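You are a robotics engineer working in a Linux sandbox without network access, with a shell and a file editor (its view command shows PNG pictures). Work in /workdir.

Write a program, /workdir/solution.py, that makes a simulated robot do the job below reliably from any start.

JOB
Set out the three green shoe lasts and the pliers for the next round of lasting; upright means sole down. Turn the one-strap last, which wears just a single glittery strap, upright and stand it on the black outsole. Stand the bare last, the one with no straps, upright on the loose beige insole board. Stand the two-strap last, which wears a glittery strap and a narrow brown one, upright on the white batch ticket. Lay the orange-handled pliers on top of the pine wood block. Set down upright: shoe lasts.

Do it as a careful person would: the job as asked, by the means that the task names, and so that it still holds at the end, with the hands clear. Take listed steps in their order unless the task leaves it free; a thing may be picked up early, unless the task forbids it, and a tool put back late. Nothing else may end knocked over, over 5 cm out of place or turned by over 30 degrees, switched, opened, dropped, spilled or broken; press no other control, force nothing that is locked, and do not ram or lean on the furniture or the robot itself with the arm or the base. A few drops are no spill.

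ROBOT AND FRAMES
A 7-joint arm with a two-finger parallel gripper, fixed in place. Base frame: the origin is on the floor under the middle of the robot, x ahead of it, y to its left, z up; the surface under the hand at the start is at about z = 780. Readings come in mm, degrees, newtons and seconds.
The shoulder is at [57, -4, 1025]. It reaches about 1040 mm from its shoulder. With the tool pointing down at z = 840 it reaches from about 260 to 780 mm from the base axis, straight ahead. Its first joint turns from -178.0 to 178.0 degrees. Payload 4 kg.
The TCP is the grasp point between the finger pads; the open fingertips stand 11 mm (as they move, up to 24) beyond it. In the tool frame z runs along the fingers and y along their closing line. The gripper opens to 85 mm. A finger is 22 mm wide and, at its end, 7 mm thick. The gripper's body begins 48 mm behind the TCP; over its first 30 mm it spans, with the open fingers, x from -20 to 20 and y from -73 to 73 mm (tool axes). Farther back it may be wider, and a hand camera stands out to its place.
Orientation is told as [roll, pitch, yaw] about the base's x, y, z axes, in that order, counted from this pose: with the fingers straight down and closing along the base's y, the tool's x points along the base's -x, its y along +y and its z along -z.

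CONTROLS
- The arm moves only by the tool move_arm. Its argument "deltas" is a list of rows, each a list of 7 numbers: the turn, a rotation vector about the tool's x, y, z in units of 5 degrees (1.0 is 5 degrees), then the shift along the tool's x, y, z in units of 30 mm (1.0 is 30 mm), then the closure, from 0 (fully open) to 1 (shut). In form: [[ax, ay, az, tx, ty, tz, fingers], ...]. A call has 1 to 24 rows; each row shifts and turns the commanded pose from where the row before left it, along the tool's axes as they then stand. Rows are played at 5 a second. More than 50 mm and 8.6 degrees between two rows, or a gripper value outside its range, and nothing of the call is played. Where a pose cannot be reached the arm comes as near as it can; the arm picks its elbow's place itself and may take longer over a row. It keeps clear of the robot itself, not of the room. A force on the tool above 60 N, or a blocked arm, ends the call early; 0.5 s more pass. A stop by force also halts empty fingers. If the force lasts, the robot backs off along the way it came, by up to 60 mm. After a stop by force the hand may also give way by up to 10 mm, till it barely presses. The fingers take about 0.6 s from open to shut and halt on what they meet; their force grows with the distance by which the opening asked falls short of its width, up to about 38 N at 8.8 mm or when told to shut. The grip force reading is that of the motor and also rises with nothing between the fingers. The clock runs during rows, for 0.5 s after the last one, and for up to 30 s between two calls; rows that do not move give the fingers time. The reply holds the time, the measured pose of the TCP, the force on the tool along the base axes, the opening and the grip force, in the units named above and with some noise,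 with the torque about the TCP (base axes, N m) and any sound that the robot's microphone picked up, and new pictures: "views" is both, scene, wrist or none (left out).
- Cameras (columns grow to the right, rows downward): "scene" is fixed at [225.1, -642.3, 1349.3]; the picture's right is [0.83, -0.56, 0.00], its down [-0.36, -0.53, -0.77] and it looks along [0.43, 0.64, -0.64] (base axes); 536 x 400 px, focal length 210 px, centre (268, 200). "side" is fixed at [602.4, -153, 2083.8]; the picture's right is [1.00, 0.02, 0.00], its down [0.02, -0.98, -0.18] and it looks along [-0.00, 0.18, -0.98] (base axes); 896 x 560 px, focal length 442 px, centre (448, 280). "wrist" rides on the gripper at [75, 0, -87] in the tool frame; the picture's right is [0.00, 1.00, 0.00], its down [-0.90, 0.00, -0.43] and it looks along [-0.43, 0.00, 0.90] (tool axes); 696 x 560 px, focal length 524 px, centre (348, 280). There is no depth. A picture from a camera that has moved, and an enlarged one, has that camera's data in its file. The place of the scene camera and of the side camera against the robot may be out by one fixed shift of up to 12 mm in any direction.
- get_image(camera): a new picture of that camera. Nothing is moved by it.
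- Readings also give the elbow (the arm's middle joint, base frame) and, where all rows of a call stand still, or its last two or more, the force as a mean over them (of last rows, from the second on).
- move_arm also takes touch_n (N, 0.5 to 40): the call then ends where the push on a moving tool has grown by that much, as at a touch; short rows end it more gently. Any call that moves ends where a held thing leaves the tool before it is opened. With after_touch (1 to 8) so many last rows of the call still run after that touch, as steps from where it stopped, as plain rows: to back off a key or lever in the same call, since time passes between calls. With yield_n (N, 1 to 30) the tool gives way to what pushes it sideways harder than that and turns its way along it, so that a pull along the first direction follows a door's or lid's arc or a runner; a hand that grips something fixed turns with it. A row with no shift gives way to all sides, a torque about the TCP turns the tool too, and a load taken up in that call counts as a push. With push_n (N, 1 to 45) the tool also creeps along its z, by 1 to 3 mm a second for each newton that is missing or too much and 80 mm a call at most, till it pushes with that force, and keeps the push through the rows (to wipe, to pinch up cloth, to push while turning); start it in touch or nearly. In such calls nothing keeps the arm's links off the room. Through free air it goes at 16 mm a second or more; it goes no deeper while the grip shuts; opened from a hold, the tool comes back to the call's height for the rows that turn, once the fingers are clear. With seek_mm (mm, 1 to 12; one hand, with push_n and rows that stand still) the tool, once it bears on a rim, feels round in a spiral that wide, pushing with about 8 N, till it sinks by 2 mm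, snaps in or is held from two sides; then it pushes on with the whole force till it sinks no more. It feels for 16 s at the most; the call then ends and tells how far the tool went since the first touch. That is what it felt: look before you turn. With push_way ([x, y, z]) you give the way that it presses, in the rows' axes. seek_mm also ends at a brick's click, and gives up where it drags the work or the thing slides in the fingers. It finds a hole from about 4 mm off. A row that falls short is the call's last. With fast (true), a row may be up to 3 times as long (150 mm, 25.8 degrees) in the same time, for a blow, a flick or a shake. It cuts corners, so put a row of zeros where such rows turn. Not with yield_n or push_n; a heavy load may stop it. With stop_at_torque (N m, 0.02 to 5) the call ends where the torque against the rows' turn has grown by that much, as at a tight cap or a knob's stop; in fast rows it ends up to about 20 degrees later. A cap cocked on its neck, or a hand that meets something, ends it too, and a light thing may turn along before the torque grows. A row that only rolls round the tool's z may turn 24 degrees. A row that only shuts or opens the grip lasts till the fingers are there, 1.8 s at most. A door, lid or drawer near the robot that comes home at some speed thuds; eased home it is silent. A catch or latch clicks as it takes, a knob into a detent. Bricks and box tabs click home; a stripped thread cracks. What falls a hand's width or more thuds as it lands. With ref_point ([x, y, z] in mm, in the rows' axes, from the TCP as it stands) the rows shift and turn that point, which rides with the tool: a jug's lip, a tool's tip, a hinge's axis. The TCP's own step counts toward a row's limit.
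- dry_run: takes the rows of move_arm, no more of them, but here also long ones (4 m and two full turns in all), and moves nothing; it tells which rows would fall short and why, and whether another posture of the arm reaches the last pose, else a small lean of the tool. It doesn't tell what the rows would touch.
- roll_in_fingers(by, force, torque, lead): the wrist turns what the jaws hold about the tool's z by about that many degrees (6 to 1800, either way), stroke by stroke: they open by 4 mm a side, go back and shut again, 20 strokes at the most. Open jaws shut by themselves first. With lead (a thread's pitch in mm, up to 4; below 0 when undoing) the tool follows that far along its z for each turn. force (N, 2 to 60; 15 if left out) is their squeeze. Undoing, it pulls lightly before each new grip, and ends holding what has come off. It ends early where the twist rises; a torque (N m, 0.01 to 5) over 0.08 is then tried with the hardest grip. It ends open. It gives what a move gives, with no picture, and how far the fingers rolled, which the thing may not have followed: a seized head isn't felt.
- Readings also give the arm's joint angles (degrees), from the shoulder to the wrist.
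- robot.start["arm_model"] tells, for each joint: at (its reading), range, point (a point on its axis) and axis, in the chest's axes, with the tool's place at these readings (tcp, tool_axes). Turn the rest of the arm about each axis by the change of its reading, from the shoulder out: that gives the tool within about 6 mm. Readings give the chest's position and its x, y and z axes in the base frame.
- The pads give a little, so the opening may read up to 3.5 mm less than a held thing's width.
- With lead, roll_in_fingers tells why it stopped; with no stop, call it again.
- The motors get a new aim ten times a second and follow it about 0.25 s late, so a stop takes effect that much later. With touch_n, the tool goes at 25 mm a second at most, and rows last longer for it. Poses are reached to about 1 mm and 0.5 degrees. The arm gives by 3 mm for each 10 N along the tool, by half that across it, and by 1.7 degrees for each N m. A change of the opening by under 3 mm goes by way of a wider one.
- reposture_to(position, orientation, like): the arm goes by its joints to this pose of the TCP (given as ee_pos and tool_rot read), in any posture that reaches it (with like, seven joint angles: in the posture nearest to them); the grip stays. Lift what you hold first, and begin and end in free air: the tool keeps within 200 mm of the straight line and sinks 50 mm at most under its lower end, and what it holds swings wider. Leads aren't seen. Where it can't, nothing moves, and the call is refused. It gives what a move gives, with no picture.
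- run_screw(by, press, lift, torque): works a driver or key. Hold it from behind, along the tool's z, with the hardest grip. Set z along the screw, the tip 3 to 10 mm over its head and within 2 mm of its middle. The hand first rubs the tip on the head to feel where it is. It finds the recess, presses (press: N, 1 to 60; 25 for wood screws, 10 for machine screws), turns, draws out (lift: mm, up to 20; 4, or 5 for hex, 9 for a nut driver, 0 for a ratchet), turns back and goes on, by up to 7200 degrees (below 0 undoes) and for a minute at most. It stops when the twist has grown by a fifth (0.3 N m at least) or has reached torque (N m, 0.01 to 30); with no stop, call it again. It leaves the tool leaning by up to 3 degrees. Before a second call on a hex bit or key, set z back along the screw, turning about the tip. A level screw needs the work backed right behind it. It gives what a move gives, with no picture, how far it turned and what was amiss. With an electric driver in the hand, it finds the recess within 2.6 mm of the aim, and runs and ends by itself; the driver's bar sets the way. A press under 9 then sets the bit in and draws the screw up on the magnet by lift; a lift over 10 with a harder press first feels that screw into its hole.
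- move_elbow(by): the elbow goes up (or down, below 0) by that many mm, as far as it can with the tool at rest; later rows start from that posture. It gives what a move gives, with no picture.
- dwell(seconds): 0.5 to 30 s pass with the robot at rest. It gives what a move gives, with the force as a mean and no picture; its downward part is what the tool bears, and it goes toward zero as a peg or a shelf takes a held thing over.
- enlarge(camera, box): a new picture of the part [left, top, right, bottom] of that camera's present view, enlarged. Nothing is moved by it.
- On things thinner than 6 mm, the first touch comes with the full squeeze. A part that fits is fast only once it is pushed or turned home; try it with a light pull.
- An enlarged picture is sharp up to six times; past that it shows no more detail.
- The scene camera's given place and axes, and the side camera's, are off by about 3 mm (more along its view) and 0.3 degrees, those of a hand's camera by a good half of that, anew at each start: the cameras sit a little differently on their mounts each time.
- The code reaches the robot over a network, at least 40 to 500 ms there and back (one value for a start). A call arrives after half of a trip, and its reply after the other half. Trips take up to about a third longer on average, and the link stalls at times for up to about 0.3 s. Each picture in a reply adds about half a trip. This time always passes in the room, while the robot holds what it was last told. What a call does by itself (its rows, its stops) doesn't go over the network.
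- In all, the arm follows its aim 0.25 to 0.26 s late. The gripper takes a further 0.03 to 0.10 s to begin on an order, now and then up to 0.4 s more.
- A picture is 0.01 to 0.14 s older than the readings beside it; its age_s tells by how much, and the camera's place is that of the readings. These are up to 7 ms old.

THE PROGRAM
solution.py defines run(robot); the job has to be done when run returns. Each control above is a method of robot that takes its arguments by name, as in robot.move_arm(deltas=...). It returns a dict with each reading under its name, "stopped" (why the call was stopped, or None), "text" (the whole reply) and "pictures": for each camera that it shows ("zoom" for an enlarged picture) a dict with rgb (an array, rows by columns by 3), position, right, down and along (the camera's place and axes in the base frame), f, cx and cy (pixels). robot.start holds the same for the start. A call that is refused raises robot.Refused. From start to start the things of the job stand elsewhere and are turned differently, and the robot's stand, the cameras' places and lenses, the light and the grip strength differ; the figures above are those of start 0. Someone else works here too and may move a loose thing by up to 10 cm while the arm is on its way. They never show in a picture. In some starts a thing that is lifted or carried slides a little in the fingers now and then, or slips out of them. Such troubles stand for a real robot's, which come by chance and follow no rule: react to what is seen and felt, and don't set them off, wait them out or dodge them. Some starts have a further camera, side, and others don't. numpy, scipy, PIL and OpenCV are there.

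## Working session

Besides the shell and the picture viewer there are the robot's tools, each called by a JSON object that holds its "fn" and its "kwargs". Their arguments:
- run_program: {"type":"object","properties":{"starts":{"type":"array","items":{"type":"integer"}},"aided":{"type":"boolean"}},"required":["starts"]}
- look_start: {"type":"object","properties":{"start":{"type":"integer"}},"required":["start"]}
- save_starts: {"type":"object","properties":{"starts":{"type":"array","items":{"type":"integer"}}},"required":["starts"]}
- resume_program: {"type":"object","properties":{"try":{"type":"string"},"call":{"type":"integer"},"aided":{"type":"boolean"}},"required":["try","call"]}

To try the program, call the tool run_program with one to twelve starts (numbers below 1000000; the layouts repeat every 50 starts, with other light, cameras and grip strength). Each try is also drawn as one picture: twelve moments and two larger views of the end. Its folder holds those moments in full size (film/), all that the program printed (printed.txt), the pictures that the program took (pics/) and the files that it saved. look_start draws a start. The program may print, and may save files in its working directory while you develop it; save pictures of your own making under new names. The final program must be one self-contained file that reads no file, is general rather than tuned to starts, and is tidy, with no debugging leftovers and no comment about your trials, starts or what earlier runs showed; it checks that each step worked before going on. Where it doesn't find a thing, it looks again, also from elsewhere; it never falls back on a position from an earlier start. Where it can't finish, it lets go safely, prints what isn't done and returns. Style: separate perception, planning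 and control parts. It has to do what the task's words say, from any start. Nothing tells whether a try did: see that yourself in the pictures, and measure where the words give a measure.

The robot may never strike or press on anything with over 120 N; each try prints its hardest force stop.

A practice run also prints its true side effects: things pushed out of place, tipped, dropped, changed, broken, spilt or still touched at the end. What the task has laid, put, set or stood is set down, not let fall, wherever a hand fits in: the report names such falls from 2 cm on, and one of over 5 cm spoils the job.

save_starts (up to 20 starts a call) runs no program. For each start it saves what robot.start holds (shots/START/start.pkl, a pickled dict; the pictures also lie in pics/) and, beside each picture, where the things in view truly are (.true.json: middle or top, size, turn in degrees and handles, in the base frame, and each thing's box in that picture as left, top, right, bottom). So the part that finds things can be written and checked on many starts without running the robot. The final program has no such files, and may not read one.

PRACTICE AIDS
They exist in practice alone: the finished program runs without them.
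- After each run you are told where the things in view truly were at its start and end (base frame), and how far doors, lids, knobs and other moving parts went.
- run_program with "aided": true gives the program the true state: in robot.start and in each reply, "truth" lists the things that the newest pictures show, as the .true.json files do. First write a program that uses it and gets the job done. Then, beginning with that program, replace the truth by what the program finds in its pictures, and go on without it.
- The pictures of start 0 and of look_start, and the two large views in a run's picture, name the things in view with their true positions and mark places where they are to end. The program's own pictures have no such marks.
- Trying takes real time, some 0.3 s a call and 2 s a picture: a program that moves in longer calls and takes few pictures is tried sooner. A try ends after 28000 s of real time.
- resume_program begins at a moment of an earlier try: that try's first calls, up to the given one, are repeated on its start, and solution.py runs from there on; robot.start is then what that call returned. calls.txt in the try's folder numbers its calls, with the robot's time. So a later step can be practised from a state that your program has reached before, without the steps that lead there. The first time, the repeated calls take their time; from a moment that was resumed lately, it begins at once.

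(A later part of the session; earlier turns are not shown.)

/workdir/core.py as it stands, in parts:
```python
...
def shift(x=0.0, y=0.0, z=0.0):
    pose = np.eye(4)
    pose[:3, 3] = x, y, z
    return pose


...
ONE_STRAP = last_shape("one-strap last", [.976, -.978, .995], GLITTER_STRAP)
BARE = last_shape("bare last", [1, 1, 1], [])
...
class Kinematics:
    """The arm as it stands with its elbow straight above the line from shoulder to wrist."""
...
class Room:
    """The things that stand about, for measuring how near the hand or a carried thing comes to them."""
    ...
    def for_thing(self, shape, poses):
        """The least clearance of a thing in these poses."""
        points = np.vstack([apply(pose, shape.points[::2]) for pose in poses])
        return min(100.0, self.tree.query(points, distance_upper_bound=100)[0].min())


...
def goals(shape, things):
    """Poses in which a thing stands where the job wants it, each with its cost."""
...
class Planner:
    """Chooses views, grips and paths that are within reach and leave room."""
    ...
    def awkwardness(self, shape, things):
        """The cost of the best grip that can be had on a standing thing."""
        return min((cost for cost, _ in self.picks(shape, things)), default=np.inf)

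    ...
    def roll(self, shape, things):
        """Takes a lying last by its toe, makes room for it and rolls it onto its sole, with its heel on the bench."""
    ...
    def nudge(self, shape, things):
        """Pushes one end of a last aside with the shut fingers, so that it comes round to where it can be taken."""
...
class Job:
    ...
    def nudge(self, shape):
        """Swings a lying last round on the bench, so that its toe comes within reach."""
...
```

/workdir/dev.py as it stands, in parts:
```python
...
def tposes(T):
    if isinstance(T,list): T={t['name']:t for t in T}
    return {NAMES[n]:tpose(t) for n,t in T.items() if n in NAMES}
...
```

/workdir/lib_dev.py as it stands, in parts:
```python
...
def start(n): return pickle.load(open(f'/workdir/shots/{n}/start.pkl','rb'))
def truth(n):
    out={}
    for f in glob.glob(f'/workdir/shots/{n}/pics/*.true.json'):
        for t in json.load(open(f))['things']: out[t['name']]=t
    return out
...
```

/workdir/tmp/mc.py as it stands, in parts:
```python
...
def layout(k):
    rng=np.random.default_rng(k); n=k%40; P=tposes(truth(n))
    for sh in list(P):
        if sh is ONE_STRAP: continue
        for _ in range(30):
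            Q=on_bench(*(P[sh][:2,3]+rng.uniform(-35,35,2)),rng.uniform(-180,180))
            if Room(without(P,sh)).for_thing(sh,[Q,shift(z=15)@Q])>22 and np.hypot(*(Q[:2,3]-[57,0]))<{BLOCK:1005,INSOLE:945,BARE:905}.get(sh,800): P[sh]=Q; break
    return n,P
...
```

```bash
cd /workdir && cat > tmp/k.py <<'E'
from tmp.mc import *
import core,collections,linecache
def reasons(f,name='complete'):
    C=collections.Counter()
    def tr(fr,ev,arg):
        if fr.f_code.co_name!=name: return None
        def loc(fr,ev,arg):
            if ev=='return':
                L=fr.f_locals; C[(linecache.getline(core.__file__,fr.f_lineno-1).strip()[:60],'inf' if L['cost']==np.inf else 'fin', 'slack<3' if L.get('slack',9)<3 else '')]+=1
            return loc
        return loc
    sys.settrace(tr); r=f(); sys.settrace(None)
    for k,v in C.items(): print(v,k)
    return r
if __name__=='__main__':
    P=tposes(truth(39)); pl=Planner(Kinematics(start(39))); P[ONE_STRAP]=goals(ONE_STRAP,P)[0][1]
    reasons(lambda:pl.nudge(BARE,P))
    for k in (7,):
        n,P=layout(k); pl=Planner(Kinematics(start(n))); P[ONE_STRAP]=goals(ONE_STRAP,P)[0][1]; print(k); reasons(lambda:pl.nudge(BARE,P))
    for k in (10,13):
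        n,P=layout(k); pl=Planner(Kinematics(start(n))); P[ONE_STRAP]=pl.roll(ONE_STRAP,P).end; g=goals(ONE_STRAP,P)[0][1]
        print(k,pl.awkwardness(ONE_STRAP,P),pl.awkwardness(ONE_STRAP,{**P,ONE_STRAP:g}),{s.name[:3]:int(Room({s:P[s]}).for_thing(ONE_STRAP,[g,shift(z=25)@g])) for s in P})
E
./py tmp/k.py
```

```text
128 ('if cost == np.inf or not on_known_bench(apply(moved[-1], [[-', 'inf', 'slack<3')
117 ('if tool is None or itself.for_hand([tool], 0, 6) < 18:', 'fin', '')
15 ('if cost == np.inf or not on_known_bench(apply(moved[-1], [[-', 'fin', '')
7
153 ('if cost == np.inf or not on_known_bench(apply(moved[-1], [[-', 'inf', 'slack<3')
132 ('if tool is None or itself.for_hand([tool], 0, 6) < 18:', 'fin', '')
15 ('cost += shortfall(min(room.for_thing(shape, moved[1::2]), ro', 'inf', '')
10 inf 0.0 {'one': 80, 'out': 1, 'bar': 100, 'ins': 100, 'two': 100, 'bat': 40, 'pli': 97, 'pin': 100}
13 15.240262796337376 0.0 {'one': 100, 'out': 1, 'bar': 100, 'ins': 100, 'two': 100, 'bat': 63, 'pli': 100, 'pin': 100}
```

```bash
cd /workdir && ls && wc -l parts/*.py && cat mk.sh py && cat parts/d_plan.py
```

```text
__pycache__
an.sh
bare.npy
core.py
data.py
dev.py
devarm.py
devlib.py
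ed.py
exp_hold.py
exp_last.py
exp_pliers.py
fitlast.py
kin.py
lg.sh
lib_dev.py
mk.sh
parts
pics
pics.py
py
rollx.py
runs
scanlib.py
shots
solution.py
start0
tmp
wrap.py
  114 parts/a_geometry.py
  167 parts/b_shapes.py
  252 parts/c_perception.py
  468 parts/d_plan.py
  104 parts/e_arm.py
  165 parts/f_lookout.py
  205 parts/g_job.py
 1475 total
cat /workdir/parts/*.py > /workdir/core.py
#!/bin/sh
sh /workdir/mk.sh; cd /workdir; PYTHONPATH=/workdir:$PYTHONPATH exec python "$@"


# ----------------------------------------------------------------------------
# Planning: reach, room for the hand, grips and paths
# ----------------------------------------------------------------------------

# The arm's weight as three lumps, at elbow, wrist and fingers (kg), and the moment that the shoulder can bear (kg m).
ARM_MASSES, SHOULDER_MOMENT = np.array([2.07, 2.23, 1.25]), 3.88


class Kinematics:
    """The arm as it stands with its elbow straight above the line from shoulder to wrist."""

    def __init__(self, start):
        model = start["arm_model"]
        chest, axes = np.array(start["chest position"]), np.array(start["chest axes"])
        joints = chest + np.array(model["point"]) @ axes
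        self.shoulder = np.append(joints[0, :2], joints[1, 2])
        self.upper_arm = np.linalg.norm(joints[3] - joints[1])
        self.forearm = np.linalg.norm(joints[5] - joints[3])
        self.hand = np.linalg.norm(chest + np.array(model["tcp"]) @ axes - joints[5])
        self.limits = np.array(model["range"], float)

    def pose(self, q):
        return (shift(*self.shoulder) @ turn_z(q[0]) @ turn_y(q[1]) @ shift(z=self.upper_arm)
                @ turn_y(q[3]) @ shift(z=self.forearm) @ turn_z(-q[4]) @ turn_y(q[5])
                @ turn_z(180 - q[6]) @ shift(z=self.hand))

    def elbow(self, q):
        return apply(shift(*self.shoulder) @ turn_z(q[0]) @ turn_y(q[1]), [0, 0, self.upper_arm])

    def postures(self, pose):
        """Both sets of joint angles for a tool pose, or none where it is out of reach."""
        x, y, z = pose[:3, 3] - self.hand * pose[:3, 2] - self.shoulder
        a, b = self.upper_arm, self.forearm
        cosine = (x * x + y * y + z * z - a * a - b * b) / (2 * a * b)
        if abs(cosine) >= 1:
            return []
        elbow = np.arccos(cosine)
        rise = np.arctan2(np.hypot(x, y), z) - np.arctan2(b * np.sin(elbow), a + b * cosine)
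        q1, q2, q4 = np.degrees([np.arctan2(y, x), rise, elbow])
        m = (turn_z(q1) @ turn_y(q2 + q4)).T[:3, :3] @ pose[:3, :3]
        q5, q6, q7 = np.degrees([-np.arctan2(m[1, 2], m[0, 2]), np.arccos(np.clip(m[2, 2], -1, 1)),
                                 np.pi - np.arctan2(m[2, 1], -m[2, 0])])
        return [np.array([q1, q2, 0, q4, wrap(q5 + flip), sign * q6, wrap(q7 + flip)])
                for flip, sign in ((0, 1), (180, -1))]

    def slack(self, q):
        """Degrees left to the nearest joint limit; a nearly straight elbow counts as one."""
        return min((q - self.limits[:, 0]).min(), (self.limits[:, 1] - q).min(), q[3] - 8)

    def posture(self, pose):
        """The usable posture with the least twisted forearm, or None."""
        usable = [q for q in self.postures(pose) if self.slack(q) > 4]
        return min(usable, key=lambda q: abs(q[4]), default=None)

    def track(self, poses, q):
        """The least slack along a path begun in posture q; below zero where the arm cannot follow."""
        slack, leap = np.inf, 50
        for pose in poses:
            nearest = min(self.postures(pose), key=lambda other: np.abs(other - q).max(), default=None)
            if nearest is None:
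                return -1
            if abs(nearest[5]) < 20:  # with a straight wrist, the two rolls can stand in for each other
                slack, leap = min(slack, nearest[3] - 8), 100
                continue
            if np.abs(nearest - q).max() > leap:
                return -1
            q, slack, leap = nearest, min(slack, self.slack(nearest)), 50
        return slack

    def best_start(self, poses):
        """The posture in which to begin a path, and the slack that it leaves."""
        options = [(self.track(poses, q), q) for q in self.postures(poses[0])]
        return max(options, key=lambda option: min(option[0], 20) - abs(option[1][4]) / 30, default=(-1, None))

    def reach(self, pose):
        return max(map(self.slack, self.postures(pose)), default=-1)

    def spare_moment(self, pose, mass):
        """How much more the shoulder could bear, in kg m, with a thing of this mass in the fingers."""
        points = [self.elbow(self.postures(pose)[0]), apply(pose, [0, 0, -self.hand]), apply(pose, [0, 0, 25])]
        levers = np.linalg.norm((points - self.shoulder)[:, :2], axis=1) / 1000
        return SHOULDER_MOMENT - levers @ (ARM_MASSES + [0, 0, mass])

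    def raised(self, pose, height):
        """A tool pose this much higher, drawn in toward the robot as far as the reach asks for."""
        inward = -np.append(pose[:2, 3], 0) / np.hypot(*pose[:2, 3])
        options = [shift(*(inward * way + [0, 0, height])) @ pose for way in range(0, 90, 10)]
        return next((option for option in options if self.reach(option) > 14), options[0])

    def swing(self, q_from, q_to):
        """Tool poses along the straight way in joint space, close enough together for rows."""
        count = int(np.ceil(np.abs(q_to - q_from).max() / 4)) + 1
        return [self.pose(q_from + (q_to - q_from) * k / count) for k in range(1, count + 1)]


class Room:
    """The things that stand about, for measuring how near the hand or a carried thing comes to them."""

    def __init__(self, things):
        self.points = np.vstack([apply(pose, shape.points) for shape, pose in things.items()] + [[[0, 0, 0]]])
        self.tree = cKDTree(self.points)

    def for_hand(self, poses, gap, first_box=0):
        """The least clearance of the hand, counting its boxes from the given one on."""
        boxes, least = hand_boxes(gap)[first_box:], 100.0
        for pose in poses:
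            local = apply(inverse(pose), self.points)
            local = local[(np.abs(local[:, :2]) < 150).all(1) & (local[:, 2] < 80)][:, None]
            outside = np.maximum(np.maximum(boxes[:, 0:6:2] - local, local - boxes[:, 1:6:2]), 0)
            least = np.min(np.linalg.norm(outside, axis=2) - boxes[:, 6], initial=least)
        return least

    def for_thing(self, shape, poses):
        """The least clearance of a thing in these poses."""
        points = np.vstack([apply(pose, shape.points[::2]) for pose in poses])
        return min(100.0, self.tree.query(points, distance_upper_bound=100)[0].min())


def hand_height(poses, gap, first_box=0):
    """How far the hand stays above the bench."""
    boxes, rows = hand_boxes(gap)[first_box:], np.array(poses)[:, None, 2]
    lowest = np.minimum(rows[..., :3] * boxes[:, 0:6:2], rows[..., :3] * boxes[:, 1:6:2]).sum(2)
    return (lowest + rows[..., 3] - boxes[:, 6]).min() - BENCH_Z


def without(things, *shapes):
    return {shape: pose for shape, pose in things.items() if shape not in shapes}


def shortfall(value, enough, least):
    """A cost that is nothing at `enough`, grows below it, and rules a plan out below `least`."""
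    return np.inf if value < least else 10 * max(0, (enough - value) / (enough - least)) ** 2


def cheapest(options, complete, limit=np.inf):
    """Completes (cost, ...) options in their order, till none of the rest can beat the best plan or the limit."""
    best = None
    for cost, *option in sorted(options, key=lambda entry: entry[0]):
        if cost >= limit - 0.5:
            break
        cost, plan = complete(cost, *option)
        if cost < limit:
            limit, best = cost, plan
    return best


def cylinder_path(a, b, winding=0):
    """Poses from a to b round the robot's axis; `winding` adds whole turns of the heading."""
    (r0, az0), (r1, az1) = ((np.hypot(*pose[:2, 3]), bearing(pose[:, 3])) for pose in (a, b))
    turn = wrap(heading(b @ inverse(a)) - (az1 - az0)) + 360 * winding + az1 - az0
    count = int(max(np.hypot(r1 - r0, np.radians(az1 - az0) * max(r0, r1)) / 30, abs(turn) / 7)) + 1
    path, rest = [], rotvec_between(turn_z(turn) @ a, b)
    for share in np.linspace(0, 1, count + 1)[1:]:
        pose = turn_z(turn * share) @ a @ spin(rest * share)
        pose[:3, 3] = apply(turn_z(az0 + (az1 - az0) * share),
                            [r0 + (r1 - r0) * share, 0, a[2, 3] + (b[2, 3] - a[2, 3]) * share])
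        path.append(pose)
    return path


Grip = namedtuple("Grip", "pose open_gap held_gap")
Transfer = namedtuple("Transfer", "cost grip hover posture path")
Roll = namedtuple("Roll", "hover posture grip path away end")
Nudge = namedtuple("Nudge", "hover posture path end")

PLIERS_BALANCE = -13.0
# Grips on a last by the hand's lean toward the toe: where along the last the pads end, how low, and the cost.
# The flanks taper upward and widen toward the ball, so the pads go as low as the palm allows, and behind the waist.
LAST_GRIPS = [(-52, -41, 53, 6), (-45, -41, 49, 4.5), (-35, -40, 44, 3.2), (-25, -34, 40, 2),
              (-15, -29, 38, 2), (0, -29, 35, 3), (12, -23, 30, .7), (20, -20, 26, 0),
              (30, -18, 22, .2), (40, -19, 20, 1), (48, -19, 22, 3)]
POOR_PLAN = 14
# Where along itself a lying (False) or standing (True) last pivots when its toe (1) or its heel (-1) is pushed aside.
NUDGE_PIVOTS = {False: {1: -15, -1: 15}, True: {1: -90, -1: 30}}
MASSES = {ONE_STRAP: .52, BARE: .52, TWO_STRAP: .52, PLIERS: .3}


def leaning(lean, side, flip):
    return turn_x(side) @ turn_y(lean) @ turn_z(flip) @ TOOL_DOWN


def pad_corner(orientation, gap):
    """The way from the TCP to where the pads reach lowest: the middle of their ends, or a corner if they lean."""
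    return apply(orientation, [-11 * np.clip(orientation[2, 0] / 0.25, -1, 1), 0, fingertip(gap)])


def grips(shape):
    """Grips across a standing thing at its balance point, in its own frame, each with its cost."""
    if shape is PLIERS:
        # The pads' rear edges pinch the two shanks, just ahead of the sleeves; they hold only if they lean that way.
        for lean, flip in product((0, 8, 16, 24, 32, 40), (0, 180)):
            turn = turn_z(-3) @ leaning(lean, 0, flip)
            corner = apply(turn, [11 * np.sign(turn[0, 0]), 0, fingertip(38)])
            pose = shift(*([PLIERS_BALANCE + 1, 2, 0.5] - corner)) @ turn
            yield (lean / 22) ** 3, Grip(pose, 76, 38.5)
        return
    for (lean, along, low, cost), side, flip in product(LAST_GRIPS, (0, -7, 7, -14, 14, -20, 20), (0, 180)):
        gap = np.interp(low, [20, 53], [72, 52]) - 2 * (shape is not BARE)
        turn = leaning(lean, side, flip)
        pose = shift(*([along, 0, low + 2 * (shape is not BARE)] - pad_corner(turn, gap))) @ turn
        yield cost + (side / 7) ** 2 * (1 if lean > 0 else 4) + 0.5 * (flip == 0), Grip(pose, 85, gap)


def goals(shape, things):
    """Poses in which a thing stands where the job wants it, each with its cost."""
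    target = things[TARGETS[shape]]
    if shape is ONE_STRAP:
        return [(0, target @ shift(z=4))]
    if shape is BARE:
        return [(0, target @ shift(z=3))]
    options = []
    for yaw in range(0, 360, 15):
        across = abs(np.sin(np.radians(yaw)))
        if shape is PLIERS:
            # Brought down handles first, they pivot in the pinch till they lie flat; that lets the hand reach farther.
            for along, pitch in product((0, -28, 28), (0, 10, 20, 30)):
                goal = (target @ shift(along) @ turn_z(yaw) @ shift(PLIERS_BALANCE / 3, 0, 41) @ turn_y(pitch)
                        @ shift(-PLIERS_BALANCE, 0, -6))
                options.append((3 * across + abs(along) / 20 + (pitch / 16) ** 2, goal))
        else:
            goal = target @ turn_z(yaw) @ shift(np.interp(across, [0.5, 0.9], [12, -4]), 0, 2)
            if across < 0.3 or on_known_bench(apply(goal, [[-100, 0, 0]]), things):
                options.append((6 * across, goal))
    return options


def on_known_bench(points, things):
    """Whether the points lie between things that stand on the bench, or on the robot's far side of them."""
    marks = np.array([pose[:2, 3] for pose in things.values()])
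    marks = np.vstack([marks, marks * (1 + 200 / np.linalg.norm(marks, axis=1, keepdims=True))])
    edges = ConvexHull(marks).equations
    return (np.asarray(points)[:, :2] @ edges[:, :2].T + edges[:, 2]).max() < 10


class Planner:
    """Chooses views, grips and paths that are within reach and leave room."""

    def __init__(self, kinematics):
        self.kinematics = kinematics

    def viewpoint(self, azimuth, radius, height, slant, sideways=0):
        """The tool pose and posture that put the camera at a place, looking down and outward; None if out of reach."""
        pose = (turn_z(azimuth) @ shift(radius, 0, height) @ turn_y(-slant) @ turn_x(sideways) @ TOOL_DOWN
                @ turn_z(180) @ inverse(CAMERA_IN_TOOL))
        posture = self.kinematics.posture(pose)
        return None if posture is None or posture[3] < 25 else (pose, posture)

    def close_viewpoint(self, point, distance, sideways):
        """The steepest view of a point that is within reach, from straight on or so many degrees to the side."""
        azimuth, radius = bearing(point), np.hypot(*point[:2])
        for slant in range(0, 50, 5):
            place = apply(shift(radius, 0, point[2]) @ turn_y(-slant) @ turn_x(sideways), [0, 0, distance])
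            found = self.viewpoint(azimuth + bearing(place), np.hypot(*place[:2]), place[2], slant - 5, sideways)
            if found:
                return found
        return None

    def strain(self, shape, poses):
        """A cost for carrying a thing so far out that the arm sags."""
        return 4 * shortfall(min(self.kinematics.spare_moment(pose, MASSES[shape]) for pose in poses), 0.1, -0.3)

    def slide(self, shape, held, tool, room, gap):
        """How a gripped thing is slid before it is lifted, if it is overhung or too far out; with the cost."""
        def complete(cost, x, y):
            slid = shift(x, y, 4) @ tool
            way = between(tool, slid, 8)
            if self.kinematics.reach(slid) < 4:
                return np.inf, None
            if len(way) > 1:
                clearance = min(room.for_thing(shape, [pose @ held for pose in way]), room.for_hand(way, gap))
                cost += shortfall(clearance, 15, 2)
            cost += shortfall(room.for_thing(shape, [shift(z=z) @ slid @ held for z in (15, 35, 55)]), 14, 0)
            return cost + self.strain(shape, [slid]), (cost, way)

        asides = [(1 + way / 40, *apply(turn_z(angle), [way, 0, 0])[:2])
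                  for way, angle in product((35, 70), range(0, 360, 45))]
        return cheapest([(0, 0, 0)] + asides, complete) or (np.inf, None)

    def carry(self, shape, held, tool, goal, room, gap):
        """The lowest roomy path of the tool up, across and to a little above the goal; with its cost and posture."""
        end, best = goal @ inverse(held), (np.inf, None, None)
        hanging = max(0, goal[2, 3] - apply(goal, shape.corners)[:, 2].min())
        for height, winding in product((45, 75, 110, 150), (0, -1, 1)):
            cost = height / 100 + abs(winding)
            if cost >= best[0]:
                continue
            top = end[2, 3] + height + hanging
            first, above = shift(z=12) @ tool, shift(z=20 + 0.7 * hanging) @ end
            up, down = (self.kinematics.raised(pose, top - pose[2, 3]) for pose in (first, end))
            across = cylinder_path(up, down, winding)
            path = between(tool, first, 6) + between(first, up) + across + between(down, above)
            slack, posture = self.kinematics.best_start([tool] + path + [end])
            cost += shortfall(slack, 14, 3)
            if cost < best[0]:
                way = across[:-1] or across
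                cost += self.strain(shape, path[::2] + [end])
                cost += shortfall(min(room.for_thing(shape, [pose @ held for pose in way]),
                                      room.for_hand(way[::2], gap) + 10), 50, 12)
                best = min(best, (cost, path, posture), key=lambda entry: entry[0])
        return best

    def next_move(self, shape, things, tried):
        """The transfer that takes a standing thing to its goal, or to a stopover if that allows far better grips."""
        direct = self.transfer(shape, things, goals(shape, things), tried)
        if direct and direct.cost < POOR_PLAN:
            return direct
        return self.stopover(shape, things, tried, direct.cost - 4 if direct else np.inf) or direct

    def station(self, tool, gap, room):
        """The cost of having the hand at a grip, and of its way in and out."""
        cost = shortfall(self.kinematics.reach(tool), 16, 4)
        if cost < np.inf:
            cost += shortfall(self.kinematics.reach(self.backed(tool)), 10, 4)
            cost += shortfall(room.for_hand([tool @ shift(z=z) for z in (0, -40, -80)], gap, 2), 15, 2)
        return cost

    def picks(self, shape, things):
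        """The grips that can be had on a standing thing where it is, each with its cost."""
        start, room, itself = things[shape], Room(without(things, shape)), Room({shape: np.eye(4)})
        picks = [(cost + self.station(start @ grip.pose, grip.open_gap, room), grip) for cost, grip in grips(shape)]
        return [(cost, grip) for cost, grip in picks if cost < np.inf
                and itself.for_hand([grip.pose], grip.held_gap, 8) > 2
                and hand_height([start @ grip.pose], grip.open_gap, 2) > 5]

    def awkwardness(self, shape, things):
        """The cost of the best grip that can be had on a standing thing."""
        return min((cost for cost, _ in self.picks(shape, things)), default=np.inf)

    def transfer(self, shape, things, places, tried, limit=np.inf):
        """The best grip for taking a standing thing to one of the places; grips that were tried count as worse."""
        start, room, slides = things[shape], Room(without(things, shape)), {}

        def complete(cost, grip, goal):
            cost += self.station(goal @ grip.pose, grip.open_gap, room)
            if cost >= limit or cost + self.strain(shape, [goal @ grip.pose]) >= limit:
                return np.inf, None
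            tool, held = start @ grip.pose, inverse(grip.pose)
            if id(grip) not in slides:
                slides[id(grip)] = self.slide(shape, held, tool, room, grip.held_gap)
            extra, slide = slides[id(grip)]
            if slide is None:
                return np.inf, None
            more, path, posture = self.carry(shape, held, slide[-1], goal, room, grip.held_gap)
            back, hover = self.backed(tool), self.hover(tool)
            way_out = slide[::-1] + [tool] + between(tool, back) + between(back, hover)
            if posture is None or self.kinematics.track(way_out, posture) < 4:
                return np.inf, None
            posture = min(self.kinematics.postures(hover), key=lambda q: np.abs(q - posture).max())
            cost += extra + more
            return cost, Transfer(cost, grip, hover, posture, slide + path)

        picks = [(cost + 2 * sum(difference(grip.pose, other.pose)[1] < 9 for other in tried), grip)
                 for cost, grip in self.picks(shape, things)]
        crowd = Room(without(things, shape, TARGETS[shape]))
        waiting = Room({PLIERS: things[PLIERS]} if PLIERS in things and shape is not PLIERS else {})
        places = [(cost + shortfall(crowd.for_thing(shape, [shift(z=z) @ goal for z in (0, 25, 50)]), 20, 0.5)
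                   + shortfall(waiting.for_thing(shape, [shift(z=z) @ goal for z in (0, -20, -40)]), 50, 0), goal)
                  for cost, goal in places]
        return cheapest([(a + b, grip, goal) for (a, grip), (b, goal) in product(picks, places)], complete, limit)

    def stopover(self, shape, things, tried, limit):
        """A transfer to a free place from which the thing can be taken on to its goal, each below the cost limit."""
        start, room, places = things[shape], Room(without(things, shape)), []
        for radius, azimuth, yaw in product((540, 620, 700, 760), range(-90, 111, 6), range(0, 360, 30)):
            pose = turn_z(azimuth) @ on_bench(radius, 0, yaw)
            way = min(difference(pose, other)[0] for other in (start, things[TARGETS[shape]]))
            if way < 420 and on_known_bench(apply(pose, [[-90, 0, 0], [45, 0, 0]]), things):
                gap = room.tree.query(apply(pose, shape.corners))[0].min()
                if gap > 25:
                    places.append((way / 150 + difference(pose, start)[1] / 120 + shortfall(gap, 60, 15), pose))
        for _, pose in sorted(places, key=lambda place: place[0])[:60]:
            first = self.transfer(shape, things, [(0, pose)], tried, limit)
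            if first and self.transfer(shape, {**things, shape: pose}, goals(shape, things), [], limit):
                return first
        return None

    def backed(self, tool):
        """The hand drawn back from a grip: along its fingers, or upward where the reach asks for that."""
        upward = tool[2, :3] * [1, 0, 1]
        options = [tool @ shift(z=-70), tool @ shift(*(70 * upward / np.linalg.norm(upward)))]
        return max(options, key=lambda pose: min(10, self.kinematics.reach(pose)))

    def hover(self, tool):
        """Where the hand waits before it goes in along its fingers."""
        return self.kinematics.raised(tool @ shift(z=-100), max(0, BENCH_Z + 150 - apply(tool, [0, 0, -100])[2]))

    def roll(self, shape, things):
        """Takes a lying last by its toe, makes room for it and rolls it onto its sole, with its heel on the bench."""
        start, room = things[shape], Room(without(things, shape))
        side = -np.sign(start[2, 1])
        rolling = rolling_poses(shape, side)
        frame = start @ inverse(shape.stances[1 if side > 0 else 2])
        heel = apply(rolling[0], [-95, 0, 30])

        def complete(cost, slant, swing, pull):
            grip = (shift(*(shape.toe + [2, -22 * side, -1])) @ turn_y(-24) @ turn_z(-side * slant)
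                    @ turn_y(-90) @ turn_z(-90 * side))
            swung = [frame @ turn_about(heel, angle) for angle in np.linspace(0, swing, abs(swing) // 4 + 1)]
            pulled = [swung[-1] @ shift(x) for x in range(15, pull + 1, 15)]
            moved = [f @ rolling[0] for f in swung + pulled] + [(swung + pulled)[-1] @ pose for pose in rolling[1:]]
            end = moved.pop()
            tool, path = start @ grip, [pose @ grip for pose in moved]
            before = tool @ shift(z=-70)
            back = -path[-1][:3, 2] * [1, 1, 0]
            out = shift(*(75 * back / np.linalg.norm(back))) @ path[-1]
            away = between(path[-1], out) + between(out, self.kinematics.raised(out, 130))
            hover = self.kinematics.raised(before, 50)
            slack, posture = self.kinematics.best_start([hover, before, tool] + path + away)
            cost += shortfall(slack, 14, 3) + shortfall(hand_height([tool] + path, 60), 6, 0)
            if cost < np.inf and on_known_bench(apply(end, [[-100, 0, 0], [45, 0, 0]]), things):
                cost += shortfall(room.for_thing(shape, moved[::2] + [end]), 22, 2)
                cost += shortfall(room.for_hand([hover, before, tool] + path[::2] + away[:4], 60), 22, 2)
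                return cost, Roll(hover, posture, tool, path, away, end)
            return np.inf, None

        options = product((48, 38, 58), range(-72, 73, 12), range(0, 151, 30))
        return cheapest([(abs(slant - 48) / 6 + abs(swing) / 12 + pull / 40, slant, swing, pull)
                         for slant, swing, pull in options], complete)

    def nudge(self, shape, things):
        """Pushes one end of a last aside with the shut fingers, so that it comes round to where it can be taken."""
        start, room, itself = things[shape], Room(without(things, shape)), Room({shape: things[shape]})
        azimuth = bearing(middle_of(shape, start))
        toe_in = wrap(azimuth + 180 + 12 * np.round(start[2, 1]) - heading(start))
        pivots = {end: apply(start, [x, 0, 38]) for end, x in NUDGE_PIVOTS[is_upright(start)].items()}

        def trouble(swing, end):
            """A lying last has to point its toe at the robot; for a standing one, any good grip will do."""
            askew, swung = abs(toe_in - swing) / 12, turn_about(pivots[end], swing) @ start
            return min(self.awkwardness(shape, {**things, shape: swung}), 20 + askew) if is_upright(start) else askew

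        def complete(cost, swing, end, lean, roll):
            spot, pivot = apply(start, [95 * end, 0, 38]), pivots[end]
            turn = turn_z(azimuth) @ turn_y(-lean) @ TOOL_DOWN @ turn_z(roll)
            aside = apply(turn_z(heading(start)), [0, -end * np.sign(swing), 0])
            tools = (shift(*(spot + way * aside)[:2], BENCH_Z + 18) @ turn @ shift(z=-fingertip(0))
                     for way in range(25, 100, 5))
            tool = next((tool for tool in tools if itself.for_hand([tool, tool @ shift(z=-35)], 0) > 9), None)
            if tool is None or itself.for_hand([tool], 0, 6) < 18:
                return np.inf, None
            turns = [turn_about(pivot, angle) for angle in np.linspace(0, swing, abs(swing) // 3 + 1)]
            path, moved = [step @ tool for step in turns], [step @ start for step in turns]
            whole = [self.hover(tool), self.backed(tool), *path, self.backed(path[-1]), self.hover(path[-1])]
            slack, posture = self.kinematics.best_start(whole)
            cost += shortfall(slack, 14, 3) + shortfall(hand_height(path, 0), 8, 3)
            if cost == np.inf or not on_known_bench(apply(moved[-1], [[-100, 0, 0], [45, 0, 0]]), things):
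                return np.inf, None
            cost += shortfall(min(room.for_thing(shape, moved[1::2]), room.for_hand(whole[::2], 0)), 30, 8)
            return cost, Nudge(whole[0], posture, path, moved[-1])

        swings = [(trouble(*swing), *swing) for swing in product((-60, -45, -30, -15, 15, 30, 45, 60), (1, -1))]
        options = product(swings, (0, 15, 30, 45), (180, 135, 225, 90, 270))
        enough = trouble(0, 1) - 0.7
        return cheapest([(cost + (end < 0) + lean / 30, swing, end, lean, roll)
                         for (cost, swing, end), lean, roll in options if cost < enough], complete)


def rolling_poses(shape, side):
    """A last with its forepart just off the bench, from lying to nearly upright, and then standing; its heel rolls."""
    rear = shape.corners[shape.corners[:, 0] < -50]
    poses = [shape.stances[1 if side > 0 else 2]]
    for angle, lift in [(LYING_TILT, 10), *((angle, 10) for angle in range(100, 19, -5)), (0, 0)]:
        pose = resting(shape.corners, -side * angle, lift)
        contact = rear[np.argmin(apply(pose, rear)[:, 2] + apply(poses[-1], rear)[:, 2])]
        poses.append(shift(*(apply(poses[-1], contact) - apply(pose, contact))[:2]) @ pose)
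    return poses[1:]
```

```bash
cd /workdir && cat parts/g_job.py
```

```text
# ----------------------------------------------------------------------------
# The job
# ----------------------------------------------------------------------------

ATTEMPTS = 10


class Job:
    """Sets the things out one after the other, and looks after each move whether it has worked."""

    def __init__(self, robot):
        self.arm = Arm(robot)
        self.planner = Planner(self.arm.kinematics)
        self.lookout = Lookout(self.arm, self.planner)
        self.things = self.lookout.things
        self.doubted = None  # the pose that the last look from over a grip did not bear out
        self.tried = {shape: [] for shape in TARGETS}
        self.dropped = set()  # things that fell, and so have to be set down anew wherever they lie

    def run(self):
        """Goes through the steps in their order, and again till a round of looks finds nothing left to mend."""
        self.lookout.survey([*TARGETS, *TARGETS.values(), STAPLER])
        undone = {}
        for _ in range(3):
            moves, undone = 0, {}
            for shape in TARGETS:
                try:
                    moves += self.set_out(shape)
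                except (Unfinished, self.arm.robot.Refused) as reason:
                    undone[shape] = reason
                    self.let_go()
            if not moves:
                break
        self.arm.line(self.arm.kinematics.raised(self.arm.aim, 30), rest=2)
        for shape, reason in undone.items():
            print(f"Not done: the {shape.name} on the {TARGETS[shape].name}, as {reason}.")
        if not undone:
            print("Done: the three lasts and the pliers are set out.")

    def set_out(self, shape):
        """Works on one thing till it is seen on its target; tells how many moves that took."""
        target = TARGETS[shape]
        for moves in range(ATTEMPTS):
            if target not in self.things:
                self.lookout.locate(target)
            view = self.lookout.locate(shape)
            if is_on_target(shape, self.things) and shape not in self.dropped:
                if not self.lookout.has_strayed(view, target) or is_on_target(shape, self.things):
                    return moves
            if is_upright(self.things[shape]):
                self.move(shape)
            else:
                self.stand_up(shape)
        raise Unfinished("it would not stay there")

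    def approach(self, shape, hover, posture):
        """Goes to where a grip begins and looks again; tells whether the thing is still where the plan has it."""
        if not self.arm.travel(hover, posture):
            return False
        doubted, self.doubted = self.doubted, self.things[shape]
        confirmed = doubted is not None and max(difference(doubted, self.things[shape])) < 4
        if self.lookout.still_there(shape) or confirmed:
            self.doubted = None
        return self.doubted is None

    def reach_in(self, back, tool, gap, allowance):
        """Goes in to a grip gently; backs out if the hand meets something earlier than allowed."""
        arm, hover = self.arm, self.arm.aim
        if gap < FULL_GAP:
            arm.set_gap(gap)
        arm.line(back, 10, touch_n=5)
        if difference(arm.pose, back)[0] < 5:
            arm.line(tool, 8, touch_n=5, rest=1)
        if difference(arm.pose, tool)[0] < allowance:
            return True
        self.back_out(hover)
        return False

    def back_out(self, hover):
        """Draws the hand back from a grip and opens it fully."""
        arm, back = self.arm, self.planner.backed(self.arm.aim)
        arm.follow(between(arm.aim, back, 15) + between(back, hover))
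        arm.set_gap(FULL_GAP)

    def stand_up(self, shape):
        """Rolls a lying last onto its sole."""
        arm = self.arm
        plan = self.planner.roll(shape, self.things)
        if plan is None:
            return self.nudge(shape)
        if not self.approach(shape, plan.hover, plan.posture):
            return
        if not self.reach_in(plan.grip @ shift(z=-70), plan.grip, 60, allowance=5):
            return
        arm.set_gap(0, rest=3)
        if not 20 < arm.gap < 46:
            arm.set_gap(60)
            return self.back_out(plan.hover)
        if arm.follow(between(arm.aim, plan.path[0], 4) + plan.path[1:], rest=2):
            self.things[shape] = plan.end
        gap = arm.gap
        arm.follow([shift(z=-3 * k) @ arm.aim for k in (1, 2, 3, 4) for _ in range(3)],
                   [gap + 9 * k for k in (1, 2, 3, 4) for _ in range(3)], rest=2)
        offset = shift(*(arm.aim[:3, 3] - plan.path[-1][:3, 3])) @ shift(z=6)
        arm.follow([offset @ pose for pose in plan.away])
        arm.set_gap(FULL_GAP)

    def nudge(self, shape):
        """Swings a lying last round on the bench, so that its toe comes within reach."""
        plan = self.planner.nudge(shape, self.things)
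        if plan is None:
            raise Unfinished("its toe cannot be reached to turn it")
        if not self.approach(shape, plan.hover, plan.posture):
            return
        if self.reach_in(self.planner.backed(plan.path[0]), plan.path[0], 0, allowance=5):
            if self.arm.follow(plan.path, touch_n=15):
                self.things[shape] = plan.end
            self.back_out(self.planner.hover(self.arm.aim))

    def move(self, shape):
        """Takes a standing thing to its target, or to a stopover on the way there."""
        target = TARGETS[shape]
        if Room({shape: self.things[shape]}).for_thing(target, [self.things[target]]) > 15:
            self.lookout.locate(target)
        plan = self.planner.next_move(shape, self.things, self.tried[shape])
        if plan is None:
            raise Unfinished("no grip reaches both places")
        if not self.approach(shape, plan.hover, plan.posture):
            return
        self.tried[shape].append(plan.grip)
        if self.grasp(shape, plan):
            self.deliver(shape, plan)
            self.withdraw()

    def grasp(self, shape, plan):
        """Closes the fingers on a standing thing; tells whether they hold as much as they should."""
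        tool, slender = self.things[shape] @ plan.grip.pose, shape is PLIERS
        if not self.reach_in(self.planner.backed(tool), tool, plan.grip.open_gap, allowance=5 if slender else 10):
            return False
        self.arm.set_gap(0, rest=3)
        if abs(self.arm.gap - plan.grip.held_gap) < (5 if slender else 9):
            return True
        self.arm.set_gap(plan.grip.open_gap)
        self.back_out(plan.hover)
        return False

    def deliver(self, shape, plan):
        """Carries a gripped thing over and sets it down; takes it back if the way is barred or its target is gone."""
        arm, tool, start = self.arm, self.arm.aim, self.things[shape]
        short, held = inverse(start @ plan.grip.pose) @ tool, inverse(tool) @ start
        path = [pose @ short for pose in plan.path]
        arrived = self.carry(path)
        if arrived and shape is PLIERS and len(self.tried[shape]) < 3:  # they leave their target in sight
            self.things[shape] = arm.pose @ held
            arrived = not self.lookout.has_strayed(self.lookout.view(), TARGETS[shape])
        if not arrived and self.holding():
            reached = np.argmin([sum(difference(pose, arm.pose)) for pose in path])
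            self.carry([arm.aim] + [pose for pose in path[reached::-1] if pose[2, 3] > tool[2, 3] + 25])
        if self.holding():
            self.set_down(plan.grip.open_gap, tool[2, 3] - 12)
            self.dropped.discard(shape)
        else:
            self.dropped.add(shape)
        on_block = shape is PLIERS and arm.pose[2, 3] > BENCH_Z + 40 and shape not in self.dropped
        self.things[shape] = levelled(arm.pose @ held, BENCH_Z + 35 * on_block)

    def carry(self, path):
        """Follows a path in gentle stretches, higher if the thing slides down; tells whether the thing got there."""
        arm, gap = self.arm, self.arm.gap
        for first in range(0, len(path), 6):
            sag = shift(z=1.5 * (gap - arm.gap) if gap - arm.gap > 4 else 0)
            stretch = path[first:first + 6]
            if all(arm.kinematics.reach(sag @ pose) > 4 for pose in stretch):
                stretch = [sag @ pose for pose in stretch]
            if not arm.follow(eased([arm.aim] + stretch, 3 * len(stretch))) or not self.holding():
                return False
        return True

    def holding(self):
        return self.arm.closure > 0.9 and self.arm.gap > 7

    def set_down(self, gap, lowest):
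        """Lowers what the hand holds till it bears on something, and opens slowly."""
        arm = self.arm
        arm.line(shift(z=min(0, lowest - arm.aim[2, 3])) @ arm.aim, 2.5, touch_n=7)
        arm.follow([arm.aim] * 5, np.linspace(arm.gap + 4, gap, 5), rest=1)

    def withdraw(self):
        """Takes the open hand up and away from what it has held."""
        arm = self.arm
        if arm.closure > 0.9:
            arm.set_gap(FULL_GAP)
        self.back_out(self.planner.hover(arm.aim))

    def let_go(self):
        """Puts down whatever is in the hand and clears it."""
        if self.holding():
            self.set_down(FULL_GAP, self.arm.pose[2, 3] - hand_height([self.arm.pose], self.arm.gap) + 2)
            self.withdraw()


def run(robot):
    Job(robot).run()
```

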